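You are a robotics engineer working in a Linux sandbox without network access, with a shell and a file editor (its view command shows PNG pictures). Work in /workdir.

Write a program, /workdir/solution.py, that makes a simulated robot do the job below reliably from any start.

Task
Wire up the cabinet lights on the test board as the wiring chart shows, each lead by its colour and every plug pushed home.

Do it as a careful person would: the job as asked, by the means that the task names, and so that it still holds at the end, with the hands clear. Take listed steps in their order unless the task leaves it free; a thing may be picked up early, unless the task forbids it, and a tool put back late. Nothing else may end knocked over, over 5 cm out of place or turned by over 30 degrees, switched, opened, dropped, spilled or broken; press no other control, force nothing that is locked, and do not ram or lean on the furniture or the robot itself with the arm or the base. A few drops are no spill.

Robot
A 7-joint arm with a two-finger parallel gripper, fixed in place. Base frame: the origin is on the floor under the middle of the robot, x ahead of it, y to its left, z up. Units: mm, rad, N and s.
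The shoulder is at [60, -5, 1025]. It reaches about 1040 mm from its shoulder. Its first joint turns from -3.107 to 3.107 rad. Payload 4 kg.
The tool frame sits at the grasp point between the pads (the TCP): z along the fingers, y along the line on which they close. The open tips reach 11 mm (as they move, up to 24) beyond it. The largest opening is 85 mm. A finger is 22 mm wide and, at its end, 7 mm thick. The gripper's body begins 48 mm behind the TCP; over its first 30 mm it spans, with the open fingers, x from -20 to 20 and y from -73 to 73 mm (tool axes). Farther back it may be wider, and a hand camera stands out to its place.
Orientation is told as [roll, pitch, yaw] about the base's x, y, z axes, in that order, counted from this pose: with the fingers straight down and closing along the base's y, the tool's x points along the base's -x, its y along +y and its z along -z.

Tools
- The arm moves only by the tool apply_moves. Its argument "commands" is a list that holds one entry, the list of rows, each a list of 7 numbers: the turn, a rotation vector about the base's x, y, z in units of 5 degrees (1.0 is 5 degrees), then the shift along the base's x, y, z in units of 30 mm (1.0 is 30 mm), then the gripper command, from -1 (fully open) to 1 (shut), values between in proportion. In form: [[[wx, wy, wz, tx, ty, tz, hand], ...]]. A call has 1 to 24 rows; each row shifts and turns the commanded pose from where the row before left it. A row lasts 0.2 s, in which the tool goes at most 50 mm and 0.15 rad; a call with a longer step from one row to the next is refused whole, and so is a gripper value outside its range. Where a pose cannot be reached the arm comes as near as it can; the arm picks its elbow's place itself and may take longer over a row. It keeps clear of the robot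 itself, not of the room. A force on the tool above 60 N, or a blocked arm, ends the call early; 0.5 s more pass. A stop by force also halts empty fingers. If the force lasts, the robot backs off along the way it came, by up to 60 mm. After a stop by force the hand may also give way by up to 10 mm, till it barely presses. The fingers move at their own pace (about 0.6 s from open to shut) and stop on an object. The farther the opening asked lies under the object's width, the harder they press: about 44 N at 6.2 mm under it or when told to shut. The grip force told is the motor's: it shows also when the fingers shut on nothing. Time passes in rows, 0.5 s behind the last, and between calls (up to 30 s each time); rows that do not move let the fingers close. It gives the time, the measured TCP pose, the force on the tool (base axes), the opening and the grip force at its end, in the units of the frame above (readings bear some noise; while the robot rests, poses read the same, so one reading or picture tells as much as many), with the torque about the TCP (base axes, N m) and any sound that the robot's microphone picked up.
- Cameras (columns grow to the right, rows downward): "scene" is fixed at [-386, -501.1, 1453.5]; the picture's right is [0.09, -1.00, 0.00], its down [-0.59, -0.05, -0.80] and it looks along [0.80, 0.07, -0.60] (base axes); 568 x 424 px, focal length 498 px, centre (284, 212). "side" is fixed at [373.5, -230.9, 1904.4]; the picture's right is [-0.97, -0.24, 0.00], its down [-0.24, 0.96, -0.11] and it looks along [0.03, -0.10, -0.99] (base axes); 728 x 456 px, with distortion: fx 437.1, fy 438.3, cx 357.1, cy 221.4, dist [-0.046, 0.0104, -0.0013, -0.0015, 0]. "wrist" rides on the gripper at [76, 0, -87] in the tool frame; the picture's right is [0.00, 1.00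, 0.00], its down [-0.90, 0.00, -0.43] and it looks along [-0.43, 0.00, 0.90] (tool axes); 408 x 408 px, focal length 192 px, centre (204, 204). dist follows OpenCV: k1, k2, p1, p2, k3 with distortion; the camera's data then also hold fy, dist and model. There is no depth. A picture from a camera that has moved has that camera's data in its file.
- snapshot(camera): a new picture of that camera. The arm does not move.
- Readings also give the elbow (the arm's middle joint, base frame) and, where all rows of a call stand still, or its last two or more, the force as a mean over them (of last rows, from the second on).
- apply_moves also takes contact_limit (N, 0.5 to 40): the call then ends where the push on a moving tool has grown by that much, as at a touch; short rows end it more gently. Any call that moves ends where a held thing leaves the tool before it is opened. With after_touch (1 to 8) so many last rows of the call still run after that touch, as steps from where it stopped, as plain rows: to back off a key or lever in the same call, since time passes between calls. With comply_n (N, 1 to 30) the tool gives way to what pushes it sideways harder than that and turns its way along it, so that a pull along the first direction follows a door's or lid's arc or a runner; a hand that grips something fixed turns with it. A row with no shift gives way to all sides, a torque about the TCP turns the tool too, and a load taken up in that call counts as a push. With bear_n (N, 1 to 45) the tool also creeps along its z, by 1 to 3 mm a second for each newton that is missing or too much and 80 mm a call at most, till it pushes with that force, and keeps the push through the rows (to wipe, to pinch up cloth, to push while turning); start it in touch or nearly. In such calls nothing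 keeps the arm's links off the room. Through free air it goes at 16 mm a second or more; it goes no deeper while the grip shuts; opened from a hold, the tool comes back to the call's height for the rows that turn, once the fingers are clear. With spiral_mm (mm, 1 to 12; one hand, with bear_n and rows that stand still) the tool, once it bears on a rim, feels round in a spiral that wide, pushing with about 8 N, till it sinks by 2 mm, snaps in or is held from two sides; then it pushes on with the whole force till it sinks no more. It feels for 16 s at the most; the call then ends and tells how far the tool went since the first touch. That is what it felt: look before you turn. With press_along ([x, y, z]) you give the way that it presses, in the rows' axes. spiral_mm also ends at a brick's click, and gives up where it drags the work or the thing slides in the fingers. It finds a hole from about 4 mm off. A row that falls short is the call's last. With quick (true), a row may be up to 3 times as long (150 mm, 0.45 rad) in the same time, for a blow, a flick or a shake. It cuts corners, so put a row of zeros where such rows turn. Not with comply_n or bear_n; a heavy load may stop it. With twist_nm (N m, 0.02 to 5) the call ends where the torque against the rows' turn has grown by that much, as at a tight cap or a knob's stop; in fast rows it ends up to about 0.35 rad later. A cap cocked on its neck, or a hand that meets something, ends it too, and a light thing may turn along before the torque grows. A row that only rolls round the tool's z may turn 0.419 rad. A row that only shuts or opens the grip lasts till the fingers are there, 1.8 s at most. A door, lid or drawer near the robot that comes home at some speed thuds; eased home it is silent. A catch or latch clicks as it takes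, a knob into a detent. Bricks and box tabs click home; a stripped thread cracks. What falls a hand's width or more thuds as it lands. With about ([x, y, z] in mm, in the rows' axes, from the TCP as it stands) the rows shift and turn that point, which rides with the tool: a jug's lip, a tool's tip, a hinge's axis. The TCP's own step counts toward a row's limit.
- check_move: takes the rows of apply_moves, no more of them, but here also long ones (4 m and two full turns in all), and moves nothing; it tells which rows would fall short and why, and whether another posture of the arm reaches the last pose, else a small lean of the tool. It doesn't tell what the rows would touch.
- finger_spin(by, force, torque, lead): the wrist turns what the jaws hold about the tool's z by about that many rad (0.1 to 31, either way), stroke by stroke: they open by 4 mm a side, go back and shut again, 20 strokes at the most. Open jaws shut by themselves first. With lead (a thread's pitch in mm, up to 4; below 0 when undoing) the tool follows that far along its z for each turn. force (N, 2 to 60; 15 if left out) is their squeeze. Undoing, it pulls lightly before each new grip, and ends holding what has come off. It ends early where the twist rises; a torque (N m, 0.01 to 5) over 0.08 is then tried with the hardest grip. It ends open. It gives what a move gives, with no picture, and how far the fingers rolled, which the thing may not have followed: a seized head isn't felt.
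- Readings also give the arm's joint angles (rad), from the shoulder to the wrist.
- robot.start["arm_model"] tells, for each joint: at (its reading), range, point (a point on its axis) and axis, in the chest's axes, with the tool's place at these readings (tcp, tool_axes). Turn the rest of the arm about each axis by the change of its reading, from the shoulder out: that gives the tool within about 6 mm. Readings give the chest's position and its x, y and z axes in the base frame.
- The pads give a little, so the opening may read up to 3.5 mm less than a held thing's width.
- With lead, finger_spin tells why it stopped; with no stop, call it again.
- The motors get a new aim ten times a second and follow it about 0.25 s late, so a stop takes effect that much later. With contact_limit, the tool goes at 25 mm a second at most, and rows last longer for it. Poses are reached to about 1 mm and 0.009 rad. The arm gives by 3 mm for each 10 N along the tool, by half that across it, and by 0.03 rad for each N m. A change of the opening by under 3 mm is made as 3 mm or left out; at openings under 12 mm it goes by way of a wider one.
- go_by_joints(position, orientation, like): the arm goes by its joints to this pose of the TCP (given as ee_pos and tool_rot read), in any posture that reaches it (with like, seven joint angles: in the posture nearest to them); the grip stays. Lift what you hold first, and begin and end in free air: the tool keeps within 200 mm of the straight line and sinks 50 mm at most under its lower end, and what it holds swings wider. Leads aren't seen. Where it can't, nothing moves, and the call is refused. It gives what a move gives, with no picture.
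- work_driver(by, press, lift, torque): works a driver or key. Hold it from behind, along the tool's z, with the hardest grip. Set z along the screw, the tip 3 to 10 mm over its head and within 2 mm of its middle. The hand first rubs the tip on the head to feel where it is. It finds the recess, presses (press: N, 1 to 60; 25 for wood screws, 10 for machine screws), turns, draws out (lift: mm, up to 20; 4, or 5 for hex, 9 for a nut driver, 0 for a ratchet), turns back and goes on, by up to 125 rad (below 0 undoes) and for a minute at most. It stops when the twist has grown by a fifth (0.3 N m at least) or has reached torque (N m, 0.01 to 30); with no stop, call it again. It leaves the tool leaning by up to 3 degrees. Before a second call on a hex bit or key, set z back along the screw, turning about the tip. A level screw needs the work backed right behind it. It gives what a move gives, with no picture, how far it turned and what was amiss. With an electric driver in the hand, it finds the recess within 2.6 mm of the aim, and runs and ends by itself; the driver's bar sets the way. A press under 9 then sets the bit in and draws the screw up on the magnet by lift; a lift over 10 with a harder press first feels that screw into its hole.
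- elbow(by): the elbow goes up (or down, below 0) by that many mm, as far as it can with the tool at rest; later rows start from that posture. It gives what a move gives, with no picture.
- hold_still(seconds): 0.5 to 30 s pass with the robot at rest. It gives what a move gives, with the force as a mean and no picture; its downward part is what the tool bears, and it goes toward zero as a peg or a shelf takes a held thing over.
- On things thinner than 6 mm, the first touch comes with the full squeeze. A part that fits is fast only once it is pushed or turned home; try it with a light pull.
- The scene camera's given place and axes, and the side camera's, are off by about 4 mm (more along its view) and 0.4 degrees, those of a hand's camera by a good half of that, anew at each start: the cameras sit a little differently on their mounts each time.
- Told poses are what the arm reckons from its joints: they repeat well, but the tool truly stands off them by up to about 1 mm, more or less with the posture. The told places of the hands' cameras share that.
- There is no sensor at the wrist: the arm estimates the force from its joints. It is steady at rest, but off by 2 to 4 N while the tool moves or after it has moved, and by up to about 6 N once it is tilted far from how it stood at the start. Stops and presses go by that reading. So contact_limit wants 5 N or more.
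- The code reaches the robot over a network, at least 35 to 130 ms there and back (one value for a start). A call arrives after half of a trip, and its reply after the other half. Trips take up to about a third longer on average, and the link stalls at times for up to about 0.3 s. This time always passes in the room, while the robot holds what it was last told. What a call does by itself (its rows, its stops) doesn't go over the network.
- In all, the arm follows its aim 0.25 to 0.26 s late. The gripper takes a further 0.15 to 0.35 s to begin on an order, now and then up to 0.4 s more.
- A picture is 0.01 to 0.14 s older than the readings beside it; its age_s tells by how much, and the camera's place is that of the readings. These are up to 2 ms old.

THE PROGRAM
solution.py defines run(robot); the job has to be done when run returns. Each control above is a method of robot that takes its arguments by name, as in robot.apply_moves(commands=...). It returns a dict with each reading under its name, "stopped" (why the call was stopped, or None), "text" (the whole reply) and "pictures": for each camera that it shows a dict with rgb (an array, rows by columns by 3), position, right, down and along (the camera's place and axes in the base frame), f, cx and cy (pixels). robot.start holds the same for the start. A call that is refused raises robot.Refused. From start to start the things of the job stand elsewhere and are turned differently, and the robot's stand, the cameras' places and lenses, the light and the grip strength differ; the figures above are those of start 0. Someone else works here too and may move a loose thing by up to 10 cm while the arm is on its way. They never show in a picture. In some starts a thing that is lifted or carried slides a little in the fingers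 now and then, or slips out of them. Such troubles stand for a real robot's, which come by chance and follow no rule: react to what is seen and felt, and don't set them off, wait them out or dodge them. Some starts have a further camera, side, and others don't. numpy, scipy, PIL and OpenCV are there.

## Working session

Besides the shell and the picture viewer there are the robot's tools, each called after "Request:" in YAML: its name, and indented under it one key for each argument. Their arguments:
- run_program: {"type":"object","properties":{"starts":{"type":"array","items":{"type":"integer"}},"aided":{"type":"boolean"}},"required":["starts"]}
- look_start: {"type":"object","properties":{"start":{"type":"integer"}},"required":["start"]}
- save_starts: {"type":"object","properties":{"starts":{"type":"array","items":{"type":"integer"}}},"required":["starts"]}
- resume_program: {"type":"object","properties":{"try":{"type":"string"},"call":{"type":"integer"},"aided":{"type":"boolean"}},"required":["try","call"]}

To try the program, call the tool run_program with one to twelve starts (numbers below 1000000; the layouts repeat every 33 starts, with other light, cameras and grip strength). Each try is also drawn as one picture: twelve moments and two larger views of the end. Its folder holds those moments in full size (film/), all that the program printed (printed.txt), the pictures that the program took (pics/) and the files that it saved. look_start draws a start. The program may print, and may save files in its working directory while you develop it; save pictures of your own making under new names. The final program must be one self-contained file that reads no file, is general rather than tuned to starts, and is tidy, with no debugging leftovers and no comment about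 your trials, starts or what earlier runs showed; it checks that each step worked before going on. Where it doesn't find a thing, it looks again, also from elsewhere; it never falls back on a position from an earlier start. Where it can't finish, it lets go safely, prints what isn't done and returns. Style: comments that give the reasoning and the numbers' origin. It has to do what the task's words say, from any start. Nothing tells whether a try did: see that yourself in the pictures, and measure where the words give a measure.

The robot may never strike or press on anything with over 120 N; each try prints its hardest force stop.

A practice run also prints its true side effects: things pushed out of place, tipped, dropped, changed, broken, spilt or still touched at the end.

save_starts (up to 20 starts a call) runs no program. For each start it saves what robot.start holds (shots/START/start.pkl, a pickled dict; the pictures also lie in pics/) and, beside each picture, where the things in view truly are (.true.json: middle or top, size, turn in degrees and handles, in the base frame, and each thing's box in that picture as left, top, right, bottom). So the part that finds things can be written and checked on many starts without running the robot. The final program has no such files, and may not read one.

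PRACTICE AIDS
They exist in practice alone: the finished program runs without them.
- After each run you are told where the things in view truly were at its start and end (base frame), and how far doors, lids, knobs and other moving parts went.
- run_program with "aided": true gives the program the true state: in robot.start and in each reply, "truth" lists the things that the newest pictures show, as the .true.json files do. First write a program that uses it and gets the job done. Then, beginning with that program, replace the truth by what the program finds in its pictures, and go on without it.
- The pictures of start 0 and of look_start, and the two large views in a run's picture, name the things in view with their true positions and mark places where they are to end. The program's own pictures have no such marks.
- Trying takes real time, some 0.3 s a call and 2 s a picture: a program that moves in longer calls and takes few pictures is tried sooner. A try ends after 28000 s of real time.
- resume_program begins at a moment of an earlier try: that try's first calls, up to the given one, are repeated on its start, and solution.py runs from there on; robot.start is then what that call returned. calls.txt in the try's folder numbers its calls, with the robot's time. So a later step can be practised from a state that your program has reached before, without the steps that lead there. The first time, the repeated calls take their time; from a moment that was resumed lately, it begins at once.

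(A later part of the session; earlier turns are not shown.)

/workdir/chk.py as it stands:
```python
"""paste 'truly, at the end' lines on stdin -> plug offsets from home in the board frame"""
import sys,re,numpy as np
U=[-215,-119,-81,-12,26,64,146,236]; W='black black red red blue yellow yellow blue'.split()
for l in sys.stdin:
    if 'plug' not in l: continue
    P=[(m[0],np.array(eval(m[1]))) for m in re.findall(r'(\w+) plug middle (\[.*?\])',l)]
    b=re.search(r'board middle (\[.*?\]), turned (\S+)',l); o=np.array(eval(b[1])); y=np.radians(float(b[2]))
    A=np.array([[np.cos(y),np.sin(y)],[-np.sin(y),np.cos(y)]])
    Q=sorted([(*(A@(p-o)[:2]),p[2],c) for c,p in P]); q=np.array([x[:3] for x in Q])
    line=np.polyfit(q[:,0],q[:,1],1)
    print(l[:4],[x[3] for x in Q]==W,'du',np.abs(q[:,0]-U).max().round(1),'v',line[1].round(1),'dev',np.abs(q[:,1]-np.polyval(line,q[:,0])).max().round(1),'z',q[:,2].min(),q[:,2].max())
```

Request:
run_program:
  starts: [700000,701003,702006,703009,704012,705015,706018,707021,708024,709027,710030,711033]

```text
start 700000: the program ran to its end; ended at 453 s after 229 calls; force stops 0; side effects: none; picture: runs/032_start700000/film.png
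truly, at the start (base frame, mm): black lead middle [704.0, -76.0, 763.0]; black plug middle [793.0, -134.0, 767.0], turned -139.0 degrees; black plug middle [751.0, -171.0, 767.0], turned -139.0 degrees; red lead middle [637.0, -135.0, 763.0]; red plug middle [725.0, -193.0, 767.0], turned -139.0 degrees; red plug middle [683.0, -230.0, 767.0], turned -139.0 degrees; blue lead middle [80.0, -623.0, 763.0]; blue plug middle [169.0, -681.0, 767.0], turned -139.0 degrees; blue plug middle [126.0, -718.0, 767.0], turned -139.0 degrees; yellow lead middle [148.0, -563.0, 763.0]; yellow plug middle [236.0, -622.0, 767.0], turned -139.0 degrees; yellow plug middle [194.0, -659.0, 767.0], turned -139.0 degrees
truly, at the end (base frame, mm): black lead middle [454.0, -160.0, 762.0]; black plug middle [552.0, -205.0, 781.0], turned -139.0 degrees; black plug middle [480.0, -269.0, 781.0], turned -139.0 degrees; red lead middle [359.0, -242.0, 761.0]; red plug middle [451.0, -294.0, 781.0], turned -139.0 degrees; red plug middle [399.0, -339.0, 781.0], turned -139.0 degrees; blue lead middle [235.0, -369.0, 766.0]; blue plug middle [371.0, -364.0, 781.0], turned -138.0 degrees; blue plug middle [213.0, -502.0, 781.0], turned -139.0 degrees; yellow lead middle [246.0, -342.0, 761.0]; yellow plug middle [342.0, -389.0, 781.0], turned -139.0 degrees; yellow plug middle [281.0, -443.0, 781.0], turned -139.0 degrees; light test board middle [412.0, -372.0, 772.0], turned -139.0 degrees; wiring chart middle [673.0, -517.0, 877.0], turned -135.0 degrees

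start 701003: the program ran to its end; ended at 448 s after 221 calls; force stops 0; side effects: none; picture: runs/032_start701003/film.png
truly, at the start (base frame, mm): black lead middle [728.0, -107.0, 763.0]; black plug middle [816.0, -165.0, 767.0], turned -139.0 degrees; black plug middle [774.0, -202.0, 767.0], turned -139.0 degrees; red lead middle [660.0, -166.0, 763.0]; red plug middle [749.0, -224.0, 767.0], turned -139.0 degrees; red plug middle [707.0, -261.0, 767.0], turned -139.0 degrees; blue lead middle [104.0, -654.0, 763.0]; blue plug middle [192.0, -712.0, 767.0], turned -139.0 degrees; blue plug middle [150.0, -749.0, 767.0], turned -139.0 degrees; yellow lead middle [172.0, -595.0, 763.0]; yellow plug middle [260.0, -653.0, 767.0], turned -139.0 degrees; yellow plug middle [218.0, -690.0, 767.0], turned -139.0 degrees
truly, at the end (base frame, mm): black lead middle [477.0, -192.0, 762.0]; black plug middle [576.0, -236.0, 781.0], turned -138.0 degrees; black plug middle [504.0, -300.0, 781.0], turned -139.0 degrees; red lead middle [383.0, -273.0, 760.0]; red plug middle [475.0, -325.0, 780.0], turned -139.0 degrees; red plug middle [423.0, -370.0, 780.0], turned -139.0 degrees; blue lead middle [259.0, -400.0, 766.0]; blue plug middle [395.0, -396.0, 781.0], turned -138.0 degrees; blue plug middle [237.0, -534.0, 781.0], turned -139.0 degrees; yellow lead middle [270.0, -373.0, 761.0]; yellow plug middle [366.0, -421.0, 781.0], turned -139.0 degrees; yellow plug middle [305.0, -475.0, 781.0], turned -139.0 degrees; light test board middle [436.0, -403.0, 772.0], turned -139.0 degrees; wiring chart middle [603.0, -609.0, 877.0], turned -136.0 degrees

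start 702006: the program ran to its end; ended at 434 s after 219 calls; force stops 0; side effects: none; picture: runs/032_start702006/film.png
truly, at the start (base frame, mm): black lead middle [669.0, 7.0, 763.0]; black plug middle [758.0, -49.0, 767.0], turned -138.0 degrees; black plug middle [717.0, -87.0, 767.0], turned -138.0 degrees; red lead middle [602.0, -53.0, 763.0]; red plug middle [692.0, -110.0, 767.0], turned -138.0 degrees; red plug middle [650.0, -147.0, 767.0], turned -138.0 degrees; blue lead middle [55.0, -551.0, 763.0]; blue plug middle [144.0, -608.0, 767.0], turned -138.0 degrees; blue plug middle [103.0, -645.0, 767.0], turned -138.0 degrees; yellow lead middle [121.0, -490.0, 763.0]; yellow plug middle [211.0, -547.0, 767.0], turned -138.0 degrees; yellow plug middle [169.0, -585.0, 767.0], turned -138.0 degrees; light test board middle [382.0, -294.0, 772.0], turned -138.0 degrees
truly, at the end (base frame, mm): black lead middle [421.0, -81.0, 761.0]; black plug middle [519.0, -125.0, 781.0], turned -138.0 degrees; black plug middle [448.0, -189.0, 781.0], turned -138.0 degrees; red lead middle [327.0, -165.0, 760.0]; red plug middle [420.0, -215.0, 781.0], turned -138.0 degrees; red plug middle [369.0, -261.0, 781.0], turned -138.0 degrees; blue lead middle [205.0, -294.0, 766.0]; blue plug middle [341.0, -287.0, 781.0], turned -137.0 degrees; blue plug middle [185.0, -428.0, 781.0], turned -138.0 degrees; yellow lead middle [216.0, -267.0, 759.0]; yellow plug middle [312.0, -313.0, 781.0], turned -138.0 degrees; yellow plug middle [252.0, -368.0, 781.0], turned -138.0 degrees; light test board middle [382.0, -294.0, 772.0], turned -138.0 degrees; wiring chart middle [666.0, -454.0, 877.0], turned -143.0 degrees

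start 703009: the program ran to its end; ended at 445 s after 217 calls; force stops 0; side effects: none; picture: runs/032_start703009/film.png
truly, at the start (base frame, mm): black lead middle [609.0, -31.0, 763.0]; black plug middle [698.0, -88.0, 767.0], turned -138.0 degrees; black plug middle [657.0, -125.0, 767.0], turned -138.0 degrees; red lead middle [542.0, -91.0, 763.0]; red plug middle [632.0, -148.0, 767.0], turned -138.0 degrees; red plug middle [590.0, -186.0, 767.0], turned -138.0 degrees; blue lead middle [-5.0, -589.0, 763.0]; blue plug middle [84.0, -645.0, 767.0], turned -138.0 degrees; blue plug middle [42.0, -683.0, 767.0], turned -138.0 degrees; yellow lead middle [61.0, -528.0, 763.0]; yellow plug middle [150.0, -585.0, 767.0], turned -138.0 degrees; yellow plug middle [109.0, -623.0, 767.0], turned -138.0 degrees; light test board middle [322.0, -332.0, 772.0], turned -138.0 degrees
truly, at the end (base frame, mm): black lead middle [363.0, -118.0, 760.0]; black plug middle [459.0, -163.0, 781.0], turned -138.0 degrees; black plug middle [388.0, -227.0, 780.0], turned -138.0 degrees; red lead middle [268.0, -203.0, 759.0]; red plug middle [360.0, -253.0, 781.0], turned -138.0 degrees; red plug middle [309.0, -300.0, 781.0], turned -138.0 degrees; blue lead middle [144.0, -332.0, 766.0]; blue plug middle [280.0, -325.0, 781.0], turned -137.0 degrees; blue plug middle [125.0, -466.0, 781.0], turned -138.0 degrees; yellow lead middle [156.0, -305.0, 759.0]; yellow plug middle [252.0, -350.0, 781.0], turned -138.0 degrees; yellow plug middle [192.0, -406.0, 781.0], turned -138.0 degrees; light test board middle [322.0, -332.0, 772.0], turned -138.0 degrees

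start 704012: the program ran to its end; ended at 447 s after 224 calls; force stops 0; side effects: none; picture: runs/032_start704012/film.png
truly, at the start (base frame, mm): black lead middle [443.0, 246.0, 763.0]; black plug middle [545.0, 272.0, 767.0], turned -91.0 degrees; black plug middle [544.0, 216.0, 767.0], turned -91.0 degrees; red lead middle [441.0, 156.0, 763.0]; red plug middle [544.0, 182.0, 767.0], turned -91.0 degrees; red plug middle [543.0, 126.0, 767.0], turned -91.0 degrees; blue lead middle [430.0, -584.0, 763.0]; blue plug middle [532.0, -558.0, 767.0], turned -91.0 degrees; blue plug middle [531.0, -614.0, 767.0], turned -91.0 degrees; yellow lead middle [431.0, -494.0, 763.0]; yellow plug middle [533.0, -468.0, 767.0], turned -91.0 degrees; yellow plug middle [533.0, -524.0, 767.0], turned -91.0 degrees; light test board middle [466.0, -170.0, 772.0], turned -91.0 degrees
truly, at the end (base frame, mm): black lead middle [338.0, 5.0, 760.0]; black plug middle [437.0, 46.0, 781.0], turned -91.0 degrees; black plug middle [435.0, -50.0, 781.0], turned -91.0 degrees; red lead middle [336.0, -121.0, 759.0]; red plug middle [435.0, -88.0, 781.0], turned -91.0 degrees; red plug middle [434.0, -157.0, 781.0], turned -91.0 degrees; blue lead middle [345.0, -299.0, 766.0]; blue plug middle [433.0, -195.0, 781.0], turned -90.0 degrees; blue plug middle [430.0, -405.0, 781.0], turned -91.0 degrees; yellow lead middle [333.0, -273.0, 759.0]; yellow plug middle [432.0, -233.0, 781.0], turned -91.0 degrees; yellow plug middle [431.0, -315.0, 781.0], turned -91.0 degrees; light test board middle [467.0, -170.0, 772.0], turned -91.0 degrees; wiring chart middle [787.0, -251.0, 877.0], turned -106.0 degrees

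start 705015: the program ran to its end; ended at 450 s after 215 calls; force stops 0; side effects: none; picture: runs/032_start705015/film.png
truly, at the start (base frame, mm): black lead middle [34.0, 632.0, 763.0]; black plug middle [82.0, 726.0, 767.0], turned -42.0 degrees; black plug middle [123.0, 688.0, 767.0], turned -42.0 degrees; red lead middle [100.0, 571.0, 763.0]; red plug middle [148.0, 665.0, 767.0], turned -42.0 degrees; red plug middle [190.0, 628.0, 767.0], turned -42.0 degrees; blue lead middle [648.0, 73.0, 763.0]; blue plug middle [696.0, 168.0, 767.0], turned -42.0 degrees; blue plug middle [737.0, 130.0, 767.0], turned -42.0 degrees; yellow lead middle [581.0, 134.0, 763.0]; yellow plug middle [629.0, 228.0, 767.0], turned -42.0 degrees; yellow plug middle [670.0, 190.0, 767.0], turned -42.0 degrees; light test board middle [361.0, 375.0, 772.0], turned -42.0 degrees; wiring chart middle [556.0, 649.0, 877.0], turned -37.0 degrees
truly, at the end (base frame, mm): black lead middle [145.0, 395.0, 760.0]; black plug middle [180.0, 495.0, 781.0], turned -42.0 degrees; black plug middle [251.0, 430.0, 781.0], turned -42.0 degrees; red lead middle [238.0, 308.0, 759.0]; red plug middle [279.0, 405.0, 781.0], turned -42.0 degrees; red plug middle [330.0, 358.0, 781.0], turned -42.0 degrees; blue lead middle [377.0, 198.0, 766.0]; blue plug middle [358.0, 333.0, 781.0], turned -42.0 degrees; blue plug middle [513.0, 192.0, 781.0], turned -43.0 degrees; yellow lead middle [349.0, 207.0, 760.0]; yellow plug middle [386.0, 307.0, 781.0], turned -42.0 degrees; yellow plug middle [447.0, 252.0, 781.0], turned -42.0 degrees; light test board middle [361.0, 375.0, 772.0], turned -42.0 degrees; wiring chart middle [556.0, 649.0, 877.0], turned -37.0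 degrees

start 706018: the program ran to its end; ended at 451 s after 220 calls; force stops 0; side effects: none; picture: runs/032_start706018/film.png
truly, at the start (base frame, mm): black lead middle [683.0, -167.0, 763.0]; black plug middle [770.0, -228.0, 767.0], turned -140.0 degrees; black plug middle [727.0, -264.0, 767.0], turned -140.0 degrees; red lead middle [614.0, -225.0, 763.0]; red plug middle [701.0, -285.0, 767.0], turned -140.0 degrees; red plug middle [657.0, -321.0, 767.0], turned -140.0 degrees; blue lead middle [44.0, -696.0, 763.0]; blue plug middle [130.0, -757.0, 767.0], turned -140.0 degrees; blue plug middle [87.0, -793.0, 767.0], turned -140.0 degrees; yellow lead middle [113.0, -639.0, 763.0]; yellow plug middle [200.0, -700.0, 767.0], turned -140.0 degrees; yellow plug middle [156.0, -735.0, 767.0], turned -140.0 degrees; light test board middle [383.0, -455.0, 772.0], turned -140.0 degrees
truly, at the end (base frame, mm): black lead middle [431.0, -244.0, 762.0]; black plug middle [527.0, -292.0, 781.0], turned -140.0 degrees; black plug middle [453.0, -354.0, 781.0], turned -140.0 degrees; red lead middle [334.0, -323.0, 761.0]; red plug middle [424.0, -378.0, 781.0], turned -140.0 degrees; red plug middle [371.0, -422.0, 781.0], turned -140.0 degrees; blue lead middle [206.0, -446.0, 766.0]; blue plug middle [341.0, -446.0, 781.0], turned -140.0 degrees; blue plug middle [180.0, -580.0, 781.0], turned -141.0 degrees; yellow lead middle [218.0, -420.0, 760.0]; yellow plug middle [312.0, -470.0, 781.0], turned -140.0 degrees; yellow plug middle [249.0, -522.0, 781.0], turned -140.0 degrees; light test board middle [383.0, -455.0, 772.0], turned -140.0 degrees; wiring chart middle [538.0, -724.0, 877.0], turned -124.0 degrees

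start 707021: the program ran to its end; ended at 438 s after 219 calls; force stops 0; side effects: none; picture: runs/032_start707021/film.png
truly, at the start (base frame, mm): black lead middle [683.0, -179.0, 763.0]; black plug middle [776.0, -229.0, 767.0], turned -134.0 degrees; black plug middle [738.0, -269.0, 767.0], turned -134.0 degrees; red lead middle [621.0, -244.0, 763.0]; red plug middle [714.0, -294.0, 767.0], turned -134.0 degrees; red plug middle [676.0, -334.0, 767.0], turned -134.0 degrees; blue lead middle [111.0, -780.0, 763.0]; blue plug middle [204.0, -830.0, 767.0], turned -134.0 degrees; blue plug middle [166.0, -871.0, 767.0], turned -134.0 degrees; yellow lead middle [173.0, -715.0, 763.0]; yellow plug middle [266.0, -765.0, 767.0], turned -134.0 degrees; yellow plug middle [228.0, -806.0, 767.0], turned -134.0 degrees; light test board middle [419.0, -500.0, 772.0], turned -134.0 degrees
truly, at the end (base frame, mm): black lead middle [442.0, -285.0, 762.0]; black plug middle [543.0, -321.0, 781.0], turned -134.0 degrees; black plug middle [477.0, -391.0, 781.0], turned -134.0 degrees; red lead middle [355.0, -375.0, 761.0]; red plug middle [451.0, -419.0, 781.0], turned -133.0 degrees; red plug middle [403.0, -469.0, 781.0], turned -134.0 degrees; blue lead middle [242.0, -513.0, 767.0]; blue plug middle [377.0, -497.0, 781.0], turned -133.0 degrees; blue plug middle [233.0, -649.0, 781.0], turned -134.0 degrees; yellow lead middle [251.0, -485.0, 761.0]; yellow plug middle [351.0, -524.0, 781.0], turned -133.0 degrees; yellow plug middle [295.0, -584.0, 781.0], turned -134.0 degrees; light test board middle [419.0, -501.0, 772.0], turned -133.0 degrees; wiring chart middle [612.0, -741.0, 877.0], turned -142.0 degrees

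start 708024: the program ran to its end; ended at 448 s after 218 calls; force stops 0; side effects: none; picture: runs/032_start708024/film.png
truly, at the start (base frame, mm): black lead middle [460.0, 390.0, 763.0]; black plug middle [562.0, 417.0, 767.0], turned -90.0 degrees; black plug middle [562.0, 361.0, 767.0], turned -90.0 degrees; red lead middle [460.0, 300.0, 763.0]; red plug middle [562.0, 327.0, 767.0], turned -90.0 degrees; red plug middle [562.0, 271.0, 767.0], turned -90.0 degrees; blue lead middle [458.0, -440.0, 763.0]; blue plug middle [560.0, -413.0, 767.0], turned -90.0 degrees; blue plug middle [559.0, -469.0, 767.0], turned -90.0 degrees; yellow lead middle [458.0, -350.0, 763.0]; yellow plug middle [560.0, -323.0, 767.0], turned -90.0 degrees; yellow plug middle [560.0, -379.0, 767.0], turned -90.0 degrees; light test board middle [489.0, -25.0, 772.0], turned -90.0 degrees
truly, at the end (base frame, mm): black lead middle [358.0, 147.0, 762.0]; black plug middle [457.0, 190.0, 781.0], turned -90.0 degrees; black plug middle [456.0, 94.0, 781.0], turned -90.0 degrees; red lead middle [356.0, 21.0, 761.0]; red plug middle [456.0, 56.0, 781.0], turned -90.0 degrees; red plug middle [456.0, -13.0, 781.0], turned -90.0 degrees; blue lead middle [369.0, -156.0, 767.0]; blue plug middle [456.0, -51.0, 781.0], turned -90.0 degrees; blue plug middle [455.0, -261.0, 781.0], turned -91.0 degrees; yellow lead middle [356.0, -130.0, 761.0]; yellow plug middle [456.0, -89.0, 781.0], turned -90.0 degrees; yellow plug middle [456.0, -171.0, 781.0], turned -90.0 degrees; light test board middle [489.0, -25.0, 772.0], turned -90.0 degrees; wiring chart middle [776.0, -21.0, 877.0], turned -83.0 degrees

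start 709027: the program ran to its end; ended at 454 s after 224 calls; force stops 0; side effects: none; picture: runs/032_start709027/film.png
truly, at the start (base frame, mm): black lead middle [619.0, -182.0, 763.0]; black plug middle [706.0, -241.0, 767.0], turned -140.0 degrees; black plug middle [663.0, -278.0, 767.0], turned -140.0 degrees; red lead middle [550.0, -240.0, 763.0]; red plug middle [638.0, -300.0, 767.0], turned -140.0 degrees; red plug middle [595.0, -336.0, 767.0], turned -140.0 degrees; blue lead middle [-14.0, -720.0, 763.0]; blue plug middle [74.0, -779.0, 767.0], turned -140.0 degrees; blue plug middle [31.0, -815.0, 767.0], turned -140.0 degrees; yellow lead middle [55.0, -661.0, 763.0]; yellow plug middle [142.0, -721.0, 767.0], turned -140.0 degrees; yellow plug middle [100.0, -757.0, 767.0], turned -140.0 degrees; light test board middle [322.0, -474.0, 772.0], turned -140.0 degrees
truly, at the end (base frame, mm): black lead middle [369.0, -261.0, 761.0]; black plug middle [465.0, -309.0, 781.0], turned -140.0 degrees; black plug middle [391.0, -371.0, 780.0], turned -140.0 degrees; red lead middle [271.0, -343.0, 761.0]; red plug middle [362.0, -396.0, 781.0], turned -140.0 degrees; red plug middle [310.0, -441.0, 781.0], turned -139.0 degrees; blue lead middle [145.0, -468.0, 766.0]; blue plug middle [281.0, -466.0, 781.0], turned -139.0 degrees; blue plug middle [121.0, -601.0, 781.0], turned -140.0 degrees; yellow lead middle [157.0, -441.0, 761.0]; yellow plug middle [252.0, -490.0, 780.0], turned -140.0 degrees; yellow plug middle [190.0, -543.0, 781.0], turned -140.0 degrees; light test board middle [322.0, -474.0, 772.0], turned -140.0 degrees; wiring chart middle [580.0, -607.0, 877.0], turned -142.0 degrees

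start 710030: the program ran to its end; ended at 448 s after 222 calls; force stops 0; side effects: none; picture: runs/032_start710030/film.png
truly, at the start (base frame, mm): black lead middle [628.0, -32.0, 763.0]; black plug middle [725.0, -75.0, 767.0], turned -129.0 degrees; black plug middle [690.0, -118.0, 767.0], turned -129.0 degrees; red lead middle [571.0, -102.0, 763.0]; red plug middle [668.0, -145.0, 767.0], turned -129.0 degrees; red plug middle [633.0, -188.0, 767.0], turned -129.0 degrees; blue lead middle [105.0, -677.0, 763.0]; blue plug middle [201.0, -719.0, 767.0], turned -129.0 degrees; blue plug middle [166.0, -762.0, 767.0], turned -129.0 degrees; yellow lead middle [161.0, -607.0, 763.0]; yellow plug middle [258.0, -649.0, 767.0], turned -129.0 degrees; yellow plug middle [223.0, -693.0, 767.0], turned -129.0 degrees; light test board middle [390.0, -373.0, 772.0], turned -129.0 degrees
truly, at the end (base frame, mm): black lead middle [397.0, -157.0, 760.0]; black plug middle [500.0, -186.0, 781.0], turned -129.0 degrees; black plug middle [439.0, -260.0, 781.0], turned -129.0 degrees; red lead middle [316.0, -254.0, 761.0]; red plug middle [415.0, -290.0, 781.0], turned -129.0 degrees; red plug middle [372.0, -343.0, 781.0], turned -129.0 degrees; blue lead middle [214.0, -400.0, 767.0]; blue plug middle [348.0, -373.0, 781.0], turned -129.0 degrees; blue plug middle [215.0, -536.0, 781.0], turned -130.0 degrees; yellow lead middle [221.0, -371.0, 761.0]; yellow plug middle [324.0, -402.0, 781.0], turned -129.0 degrees; yellow plug middle [272.0, -466.0, 781.0], turned -129.0 degrees; light test board middle [390.0, -373.0, 772.0], turned -129.0 degrees; wiring chart middle [626.0, -503.0, 877.0], turned -133.0 degrees
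truly, parts that move: laser bracket slides from 0 (shut) to 160 (open) mm: -0 at the start, -0 to -0 on the way, -0 at the end; laser pole crank turns from 0 (shut) to 2880 (open) degrees: -0 at the start, -0 to -0 on the way, -0 at the end

start 711033: the program ran to its end; ended at 444 s after 224 calls; force stops 0; side effects: none; picture: runs/032_start711033/film.png
truly, at the start (base frame, mm): black lead middle [680.0, -144.0, 763.0]; black plug middle [771.0, -198.0, 767.0], turned -136.0 degrees; black plug middle [731.0, -237.0, 767.0], turned -136.0 degrees; red lead middle [615.0, -207.0, 763.0]; red plug middle [707.0, -260.0, 767.0], turned -136.0 degrees; red plug middle [666.0, -299.0, 767.0], turned -136.0 degrees; blue lead middle [84.0, -722.0, 763.0]; blue plug middle [175.0, -775.0, 767.0], turned -136.0 degrees; blue plug middle [135.0, -814.0, 767.0], turned -136.0 degrees; yellow lead middle [149.0, -659.0, 763.0]; yellow plug middle [240.0, -713.0, 767.0], turned -136.0 degrees; yellow plug middle [200.0, -752.0, 767.0], turned -136.0 degrees; light test board middle [403.0, -454.0, 772.0], turned -136.0 degrees
truly, at the end (base frame, mm): black lead middle [435.0, -240.0, 761.0]; black plug middle [535.0, -281.0, 781.0], turned -136.0 degrees; black plug middle [466.0, -348.0, 781.0], turned -136.0 degrees; red lead middle [344.0, -327.0, 761.0]; red plug middle [438.0, -374.0, 781.0], turned -136.0 degrees; red plug middle [389.0, -422.0, 781.0], turned -136.0 degrees; blue lead middle [226.0, -460.0, 767.0]; blue plug middle [361.0, -449.0, 781.0], turned -135.0 degrees; blue plug middle [211.0, -595.0, 781.0], turned -136.0 degrees; yellow lead middle [236.0, -432.0, 761.0]; yellow plug middle [334.0, -475.0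, 781.0], turned -136.0 degrees; yellow plug middle [275.0, -532.0, 781.0], turned -136.0 degrees; light test board middle [403.0, -455.0, 772.0], turned -136.0 degrees; wiring chart middle [666.0, -600.0, 877.0], turned -141.0 degrees
```

```bash
cd /workdir && cmp solution.py final_v4.py && echo same && wc -c runs/032_start*/printed.txt && python3 chk.py <<'EOF'
0000 black plug middle [552.0, -205.0, 781.0]; black plug middle [480.0, -269.0, 781.0]; red plug middle [451.0, -294.0, 781.0]; red plug middle [399.0, -339.0, 781.0]; blue plug middle [371.0, -364.0, 781.0]; blue plug middle [213.0, -502.0, 781.0]; yellow plug middle [342.0, -389.0, 781.0]; yellow plug middle [281.0, -443.0, 781.0]; board middle [412.0, -372.0, 772.0], turned -139.0 degrees
1003 black plug middle [576.0, -236.0, 781.0]; black plug middle [504.0, -300.0, 781.0]; red plug middle [475.0, -325.0, 780.0]; red plug middle [423.0, -370.0, 780.0]; blue plug middle [395.0, -396.0, 781.0]; blue plug middle [237.0, -534.0, 781.0]; yellow plug middle [366.0, -421.0, 781.0]; yellow plug middle [305.0, -475.0, 781.0]; board middle [436.0, -403.0, 772.0], turned -139.0 degrees
2006 black plug middle [519.0, -125.0, 781.0]; black plug middle [448.0, -189.0, 781.0]; red plug middle [420.0, -215.0, 781.0]; red plug middle [369.0, -261.0, 781.0]; blue plug middle [341.0, -287.0, 781.0]; blue plug middle [185.0, -428.0, 781.0]; yellow plug middle [312.0, -313.0, 781.0]; yellow plug middle [252.0, -368.0, 781.0]; board middle [382.0, -294.0, 772.0], turned -138.0 degrees
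3009 black plug middle [459.0, -163.0, 781.0]; black plug middle [388.0, -227.0, 780.0]; red plug middle [360.0, -253.0, 781.0]; red plug middle [309.0, -300.0, 781.0]; blue plug middle [280.0, -325.0, 781.0]; blue plug middle [125.0, -466.0, 781.0]; yellow plug middle [252.0, -350.0, 781.0]; yellow plug middle [192.0, -406.0, 781.0]; board middle [322.0, -332.0, 772.0], turned -138.0 degrees
4012 black plug middle [437.0, 46.0, 781.0]; black plug middle [435.0, -50.0, 781.0]; red plug middle [435.0, -88.0, 781.0]; red plug middle [434.0, -157.0, 781.0]; blue plug middle [433.0, -195.0, 781.0]; blue plug middle [430.0, -405.0, 781.0]; yellow plug middle [432.0, -233.0, 781.0]; yellow plug middle [431.0, -315.0, 781.0]; board middle [467.0, -170.0, 772.0], turned -91.0 degrees
5015 black plug middle [180.0, 495.0, 781.0]; black plug middle [251.0, 430.0, 781.0]; red plug middle [279.0, 405.0, 781.0]; red plug middle [330.0, 358.0, 781.0]; blue plug middle [358.0, 333.0, 781.0]; blue plug middle [513.0, 192.0, 781.0]; yellow plug middle [386.0, 307.0, 781.0]; yellow plug middle [447.0, 252.0, 781.0]; board middle [361.0, 375.0, 772.0], turned -42.0 degrees
6018 black plug middle [527.0, -292.0, 781.0]; black plug middle [453.0, -354.0, 781.0]; red plug middle [424.0, -378.0, 781.0]; red plug middle [371.0, -422.0, 781.0]; blue plug middle [341.0, -446.0, 781.0]; blue plug middle [180.0, -580.0, 781.0]; yellow plug middle [312.0, -470.0, 781.0]; yellow plug middle [249.0, -522.0, 781.0]; board middle [383.0, -455.0, 772.0], turned -140.0 degrees
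7021 black plug middle [543.0, -321.0, 781.0]; black plug middle [477.0, -391.0, 781.0]; red plug middle [451.0, -419.0, 781.0]; red plug middle [403.0, -469.0, 781.0]; blue plug middle [377.0, -497.0, 781.0]; blue plug middle [233.0, -649.0, 781.0]; yellow plug middle [351.0, -524.0, 781.0]; yellow plug middle [295.0, -584.0, 781.0]; board middle [419.0, -501.0, 772.0], turned -133.0 degrees
8024 black plug middle [457.0, 190.0, 781.0]; black plug middle [456.0, 94.0, 781.0]; red plug middle [456.0, 56.0, 781.0]; red plug middle [456.0, -13.0, 781.0]; blue plug middle [456.0, -51.0, 781.0]; blue plug middle [455.0, -261.0, 781.0]; yellow plug middle [456.0, -89.0, 781.0]; yellow plug middle [456.0, -171.0, 781.0]; board middle [489.0, -25.0, 772.0], turned -90.0 degrees
9027 black plug middle [465.0, -309.0, 781.0]; black plug middle [391.0, -371.0, 780.0]; red plug middle [362.0, -396.0, 781.0]; red plug middle [310.0, -441.0, 781.0]; blue plug middle [281.0, -466.0, 781.0]; blue plug middle [121.0, -601.0, 781.0]; yellow plug middle [252.0, -490.0, 780.0]; yellow plug middle [190.0, -543.0, 781.0]; board middle [322.0, -474.0, 772.0], turned -140.0 degrees
0030 black plug middle [500.0, -186.0, 781.0]; black plug middle [439.0, -260.0, 781.0]; red plug middle [415.0, -290.0, 781.0]; red plug middle [372.0, -343.0, 781.0]; blue plug middle [348.0, -373.0, 781.0]; blue plug middle [215.0, -536.0, 781.0]; yellow plug middle [324.0, -402.0, 781.0]; yellow plug middle [272.0, -466.0, 781.0]; board middle [390.0, -373.0, 772.0], turned -129.0 degrees
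1033 black plug middle [535.0, -281.0, 781.0]; black plug middle [466.0, -348.0, 781.0]; red plug middle [438.0, -374.0, 781.0]; red plug middle [389.0, -422.0, 781.0]; blue plug middle [361.0, -449.0, 781.0]; blue plug middle [211.0, -595.0, 781.0]; yellow plug middle [334.0, -475.0, 781.0]; yellow plug middle [275.0, -532.0, 781.0]; board middle [403.0, -455.0, 772.0], turned -136.0 degrees
EOF
```

```text
same
0 runs/032_start700000/printed.txt
0 runs/032_start701003/printed.txt
0 runs/032_start702006/printed.txt
0 runs/032_start703009/printed.txt
0 runs/032_start704012/printed.txt
0 runs/032_start705015/printed.txt
0 runs/032_start706018/printed.txt
0 runs/032_start707021/printed.txt
0 runs/032_start708024/printed.txt
0 runs/032_start709027/printed.txt
0 runs/032_start710030/printed.txt
0 runs/032_start711033/printed.txt
0 total
0000 True du 0.6 v -33.1 dev 0.4 z 781.0 781.0
1003 True du 0.6 v -32.8 dev 0.6 z 780.0 781.0
2006 True du 0.7 v -33.0 dev 0.3 z 781.0 781.0
3009 True du 0.5 v -33.1 dev 0.7 z 780.0 781.0
4012 True du 0.4 v -33.5 dev 0.5 z 781.0 781.0
5015 True du 0.6 v -33.2 dev 0.3 z 781.0 781.0
6018 True du 0.5 v -33.4 dev 0.4 z 781.0 781.0
7021 True du 1.2 v -33.4 dev 0.3 z 781.0 781.0
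8024 True du 0.0 v -33.0 dev 0.4 z 781.0 781.0
9027 True du 0.6 v -33.2 dev 0.5 z 780.0 781.0
0030 True du 0.8 v -32.9 dev 0.4 z 781.0 781.0
1033 True du 0.9 v -33.4 dev 0.5 z 781.0 781.0
```

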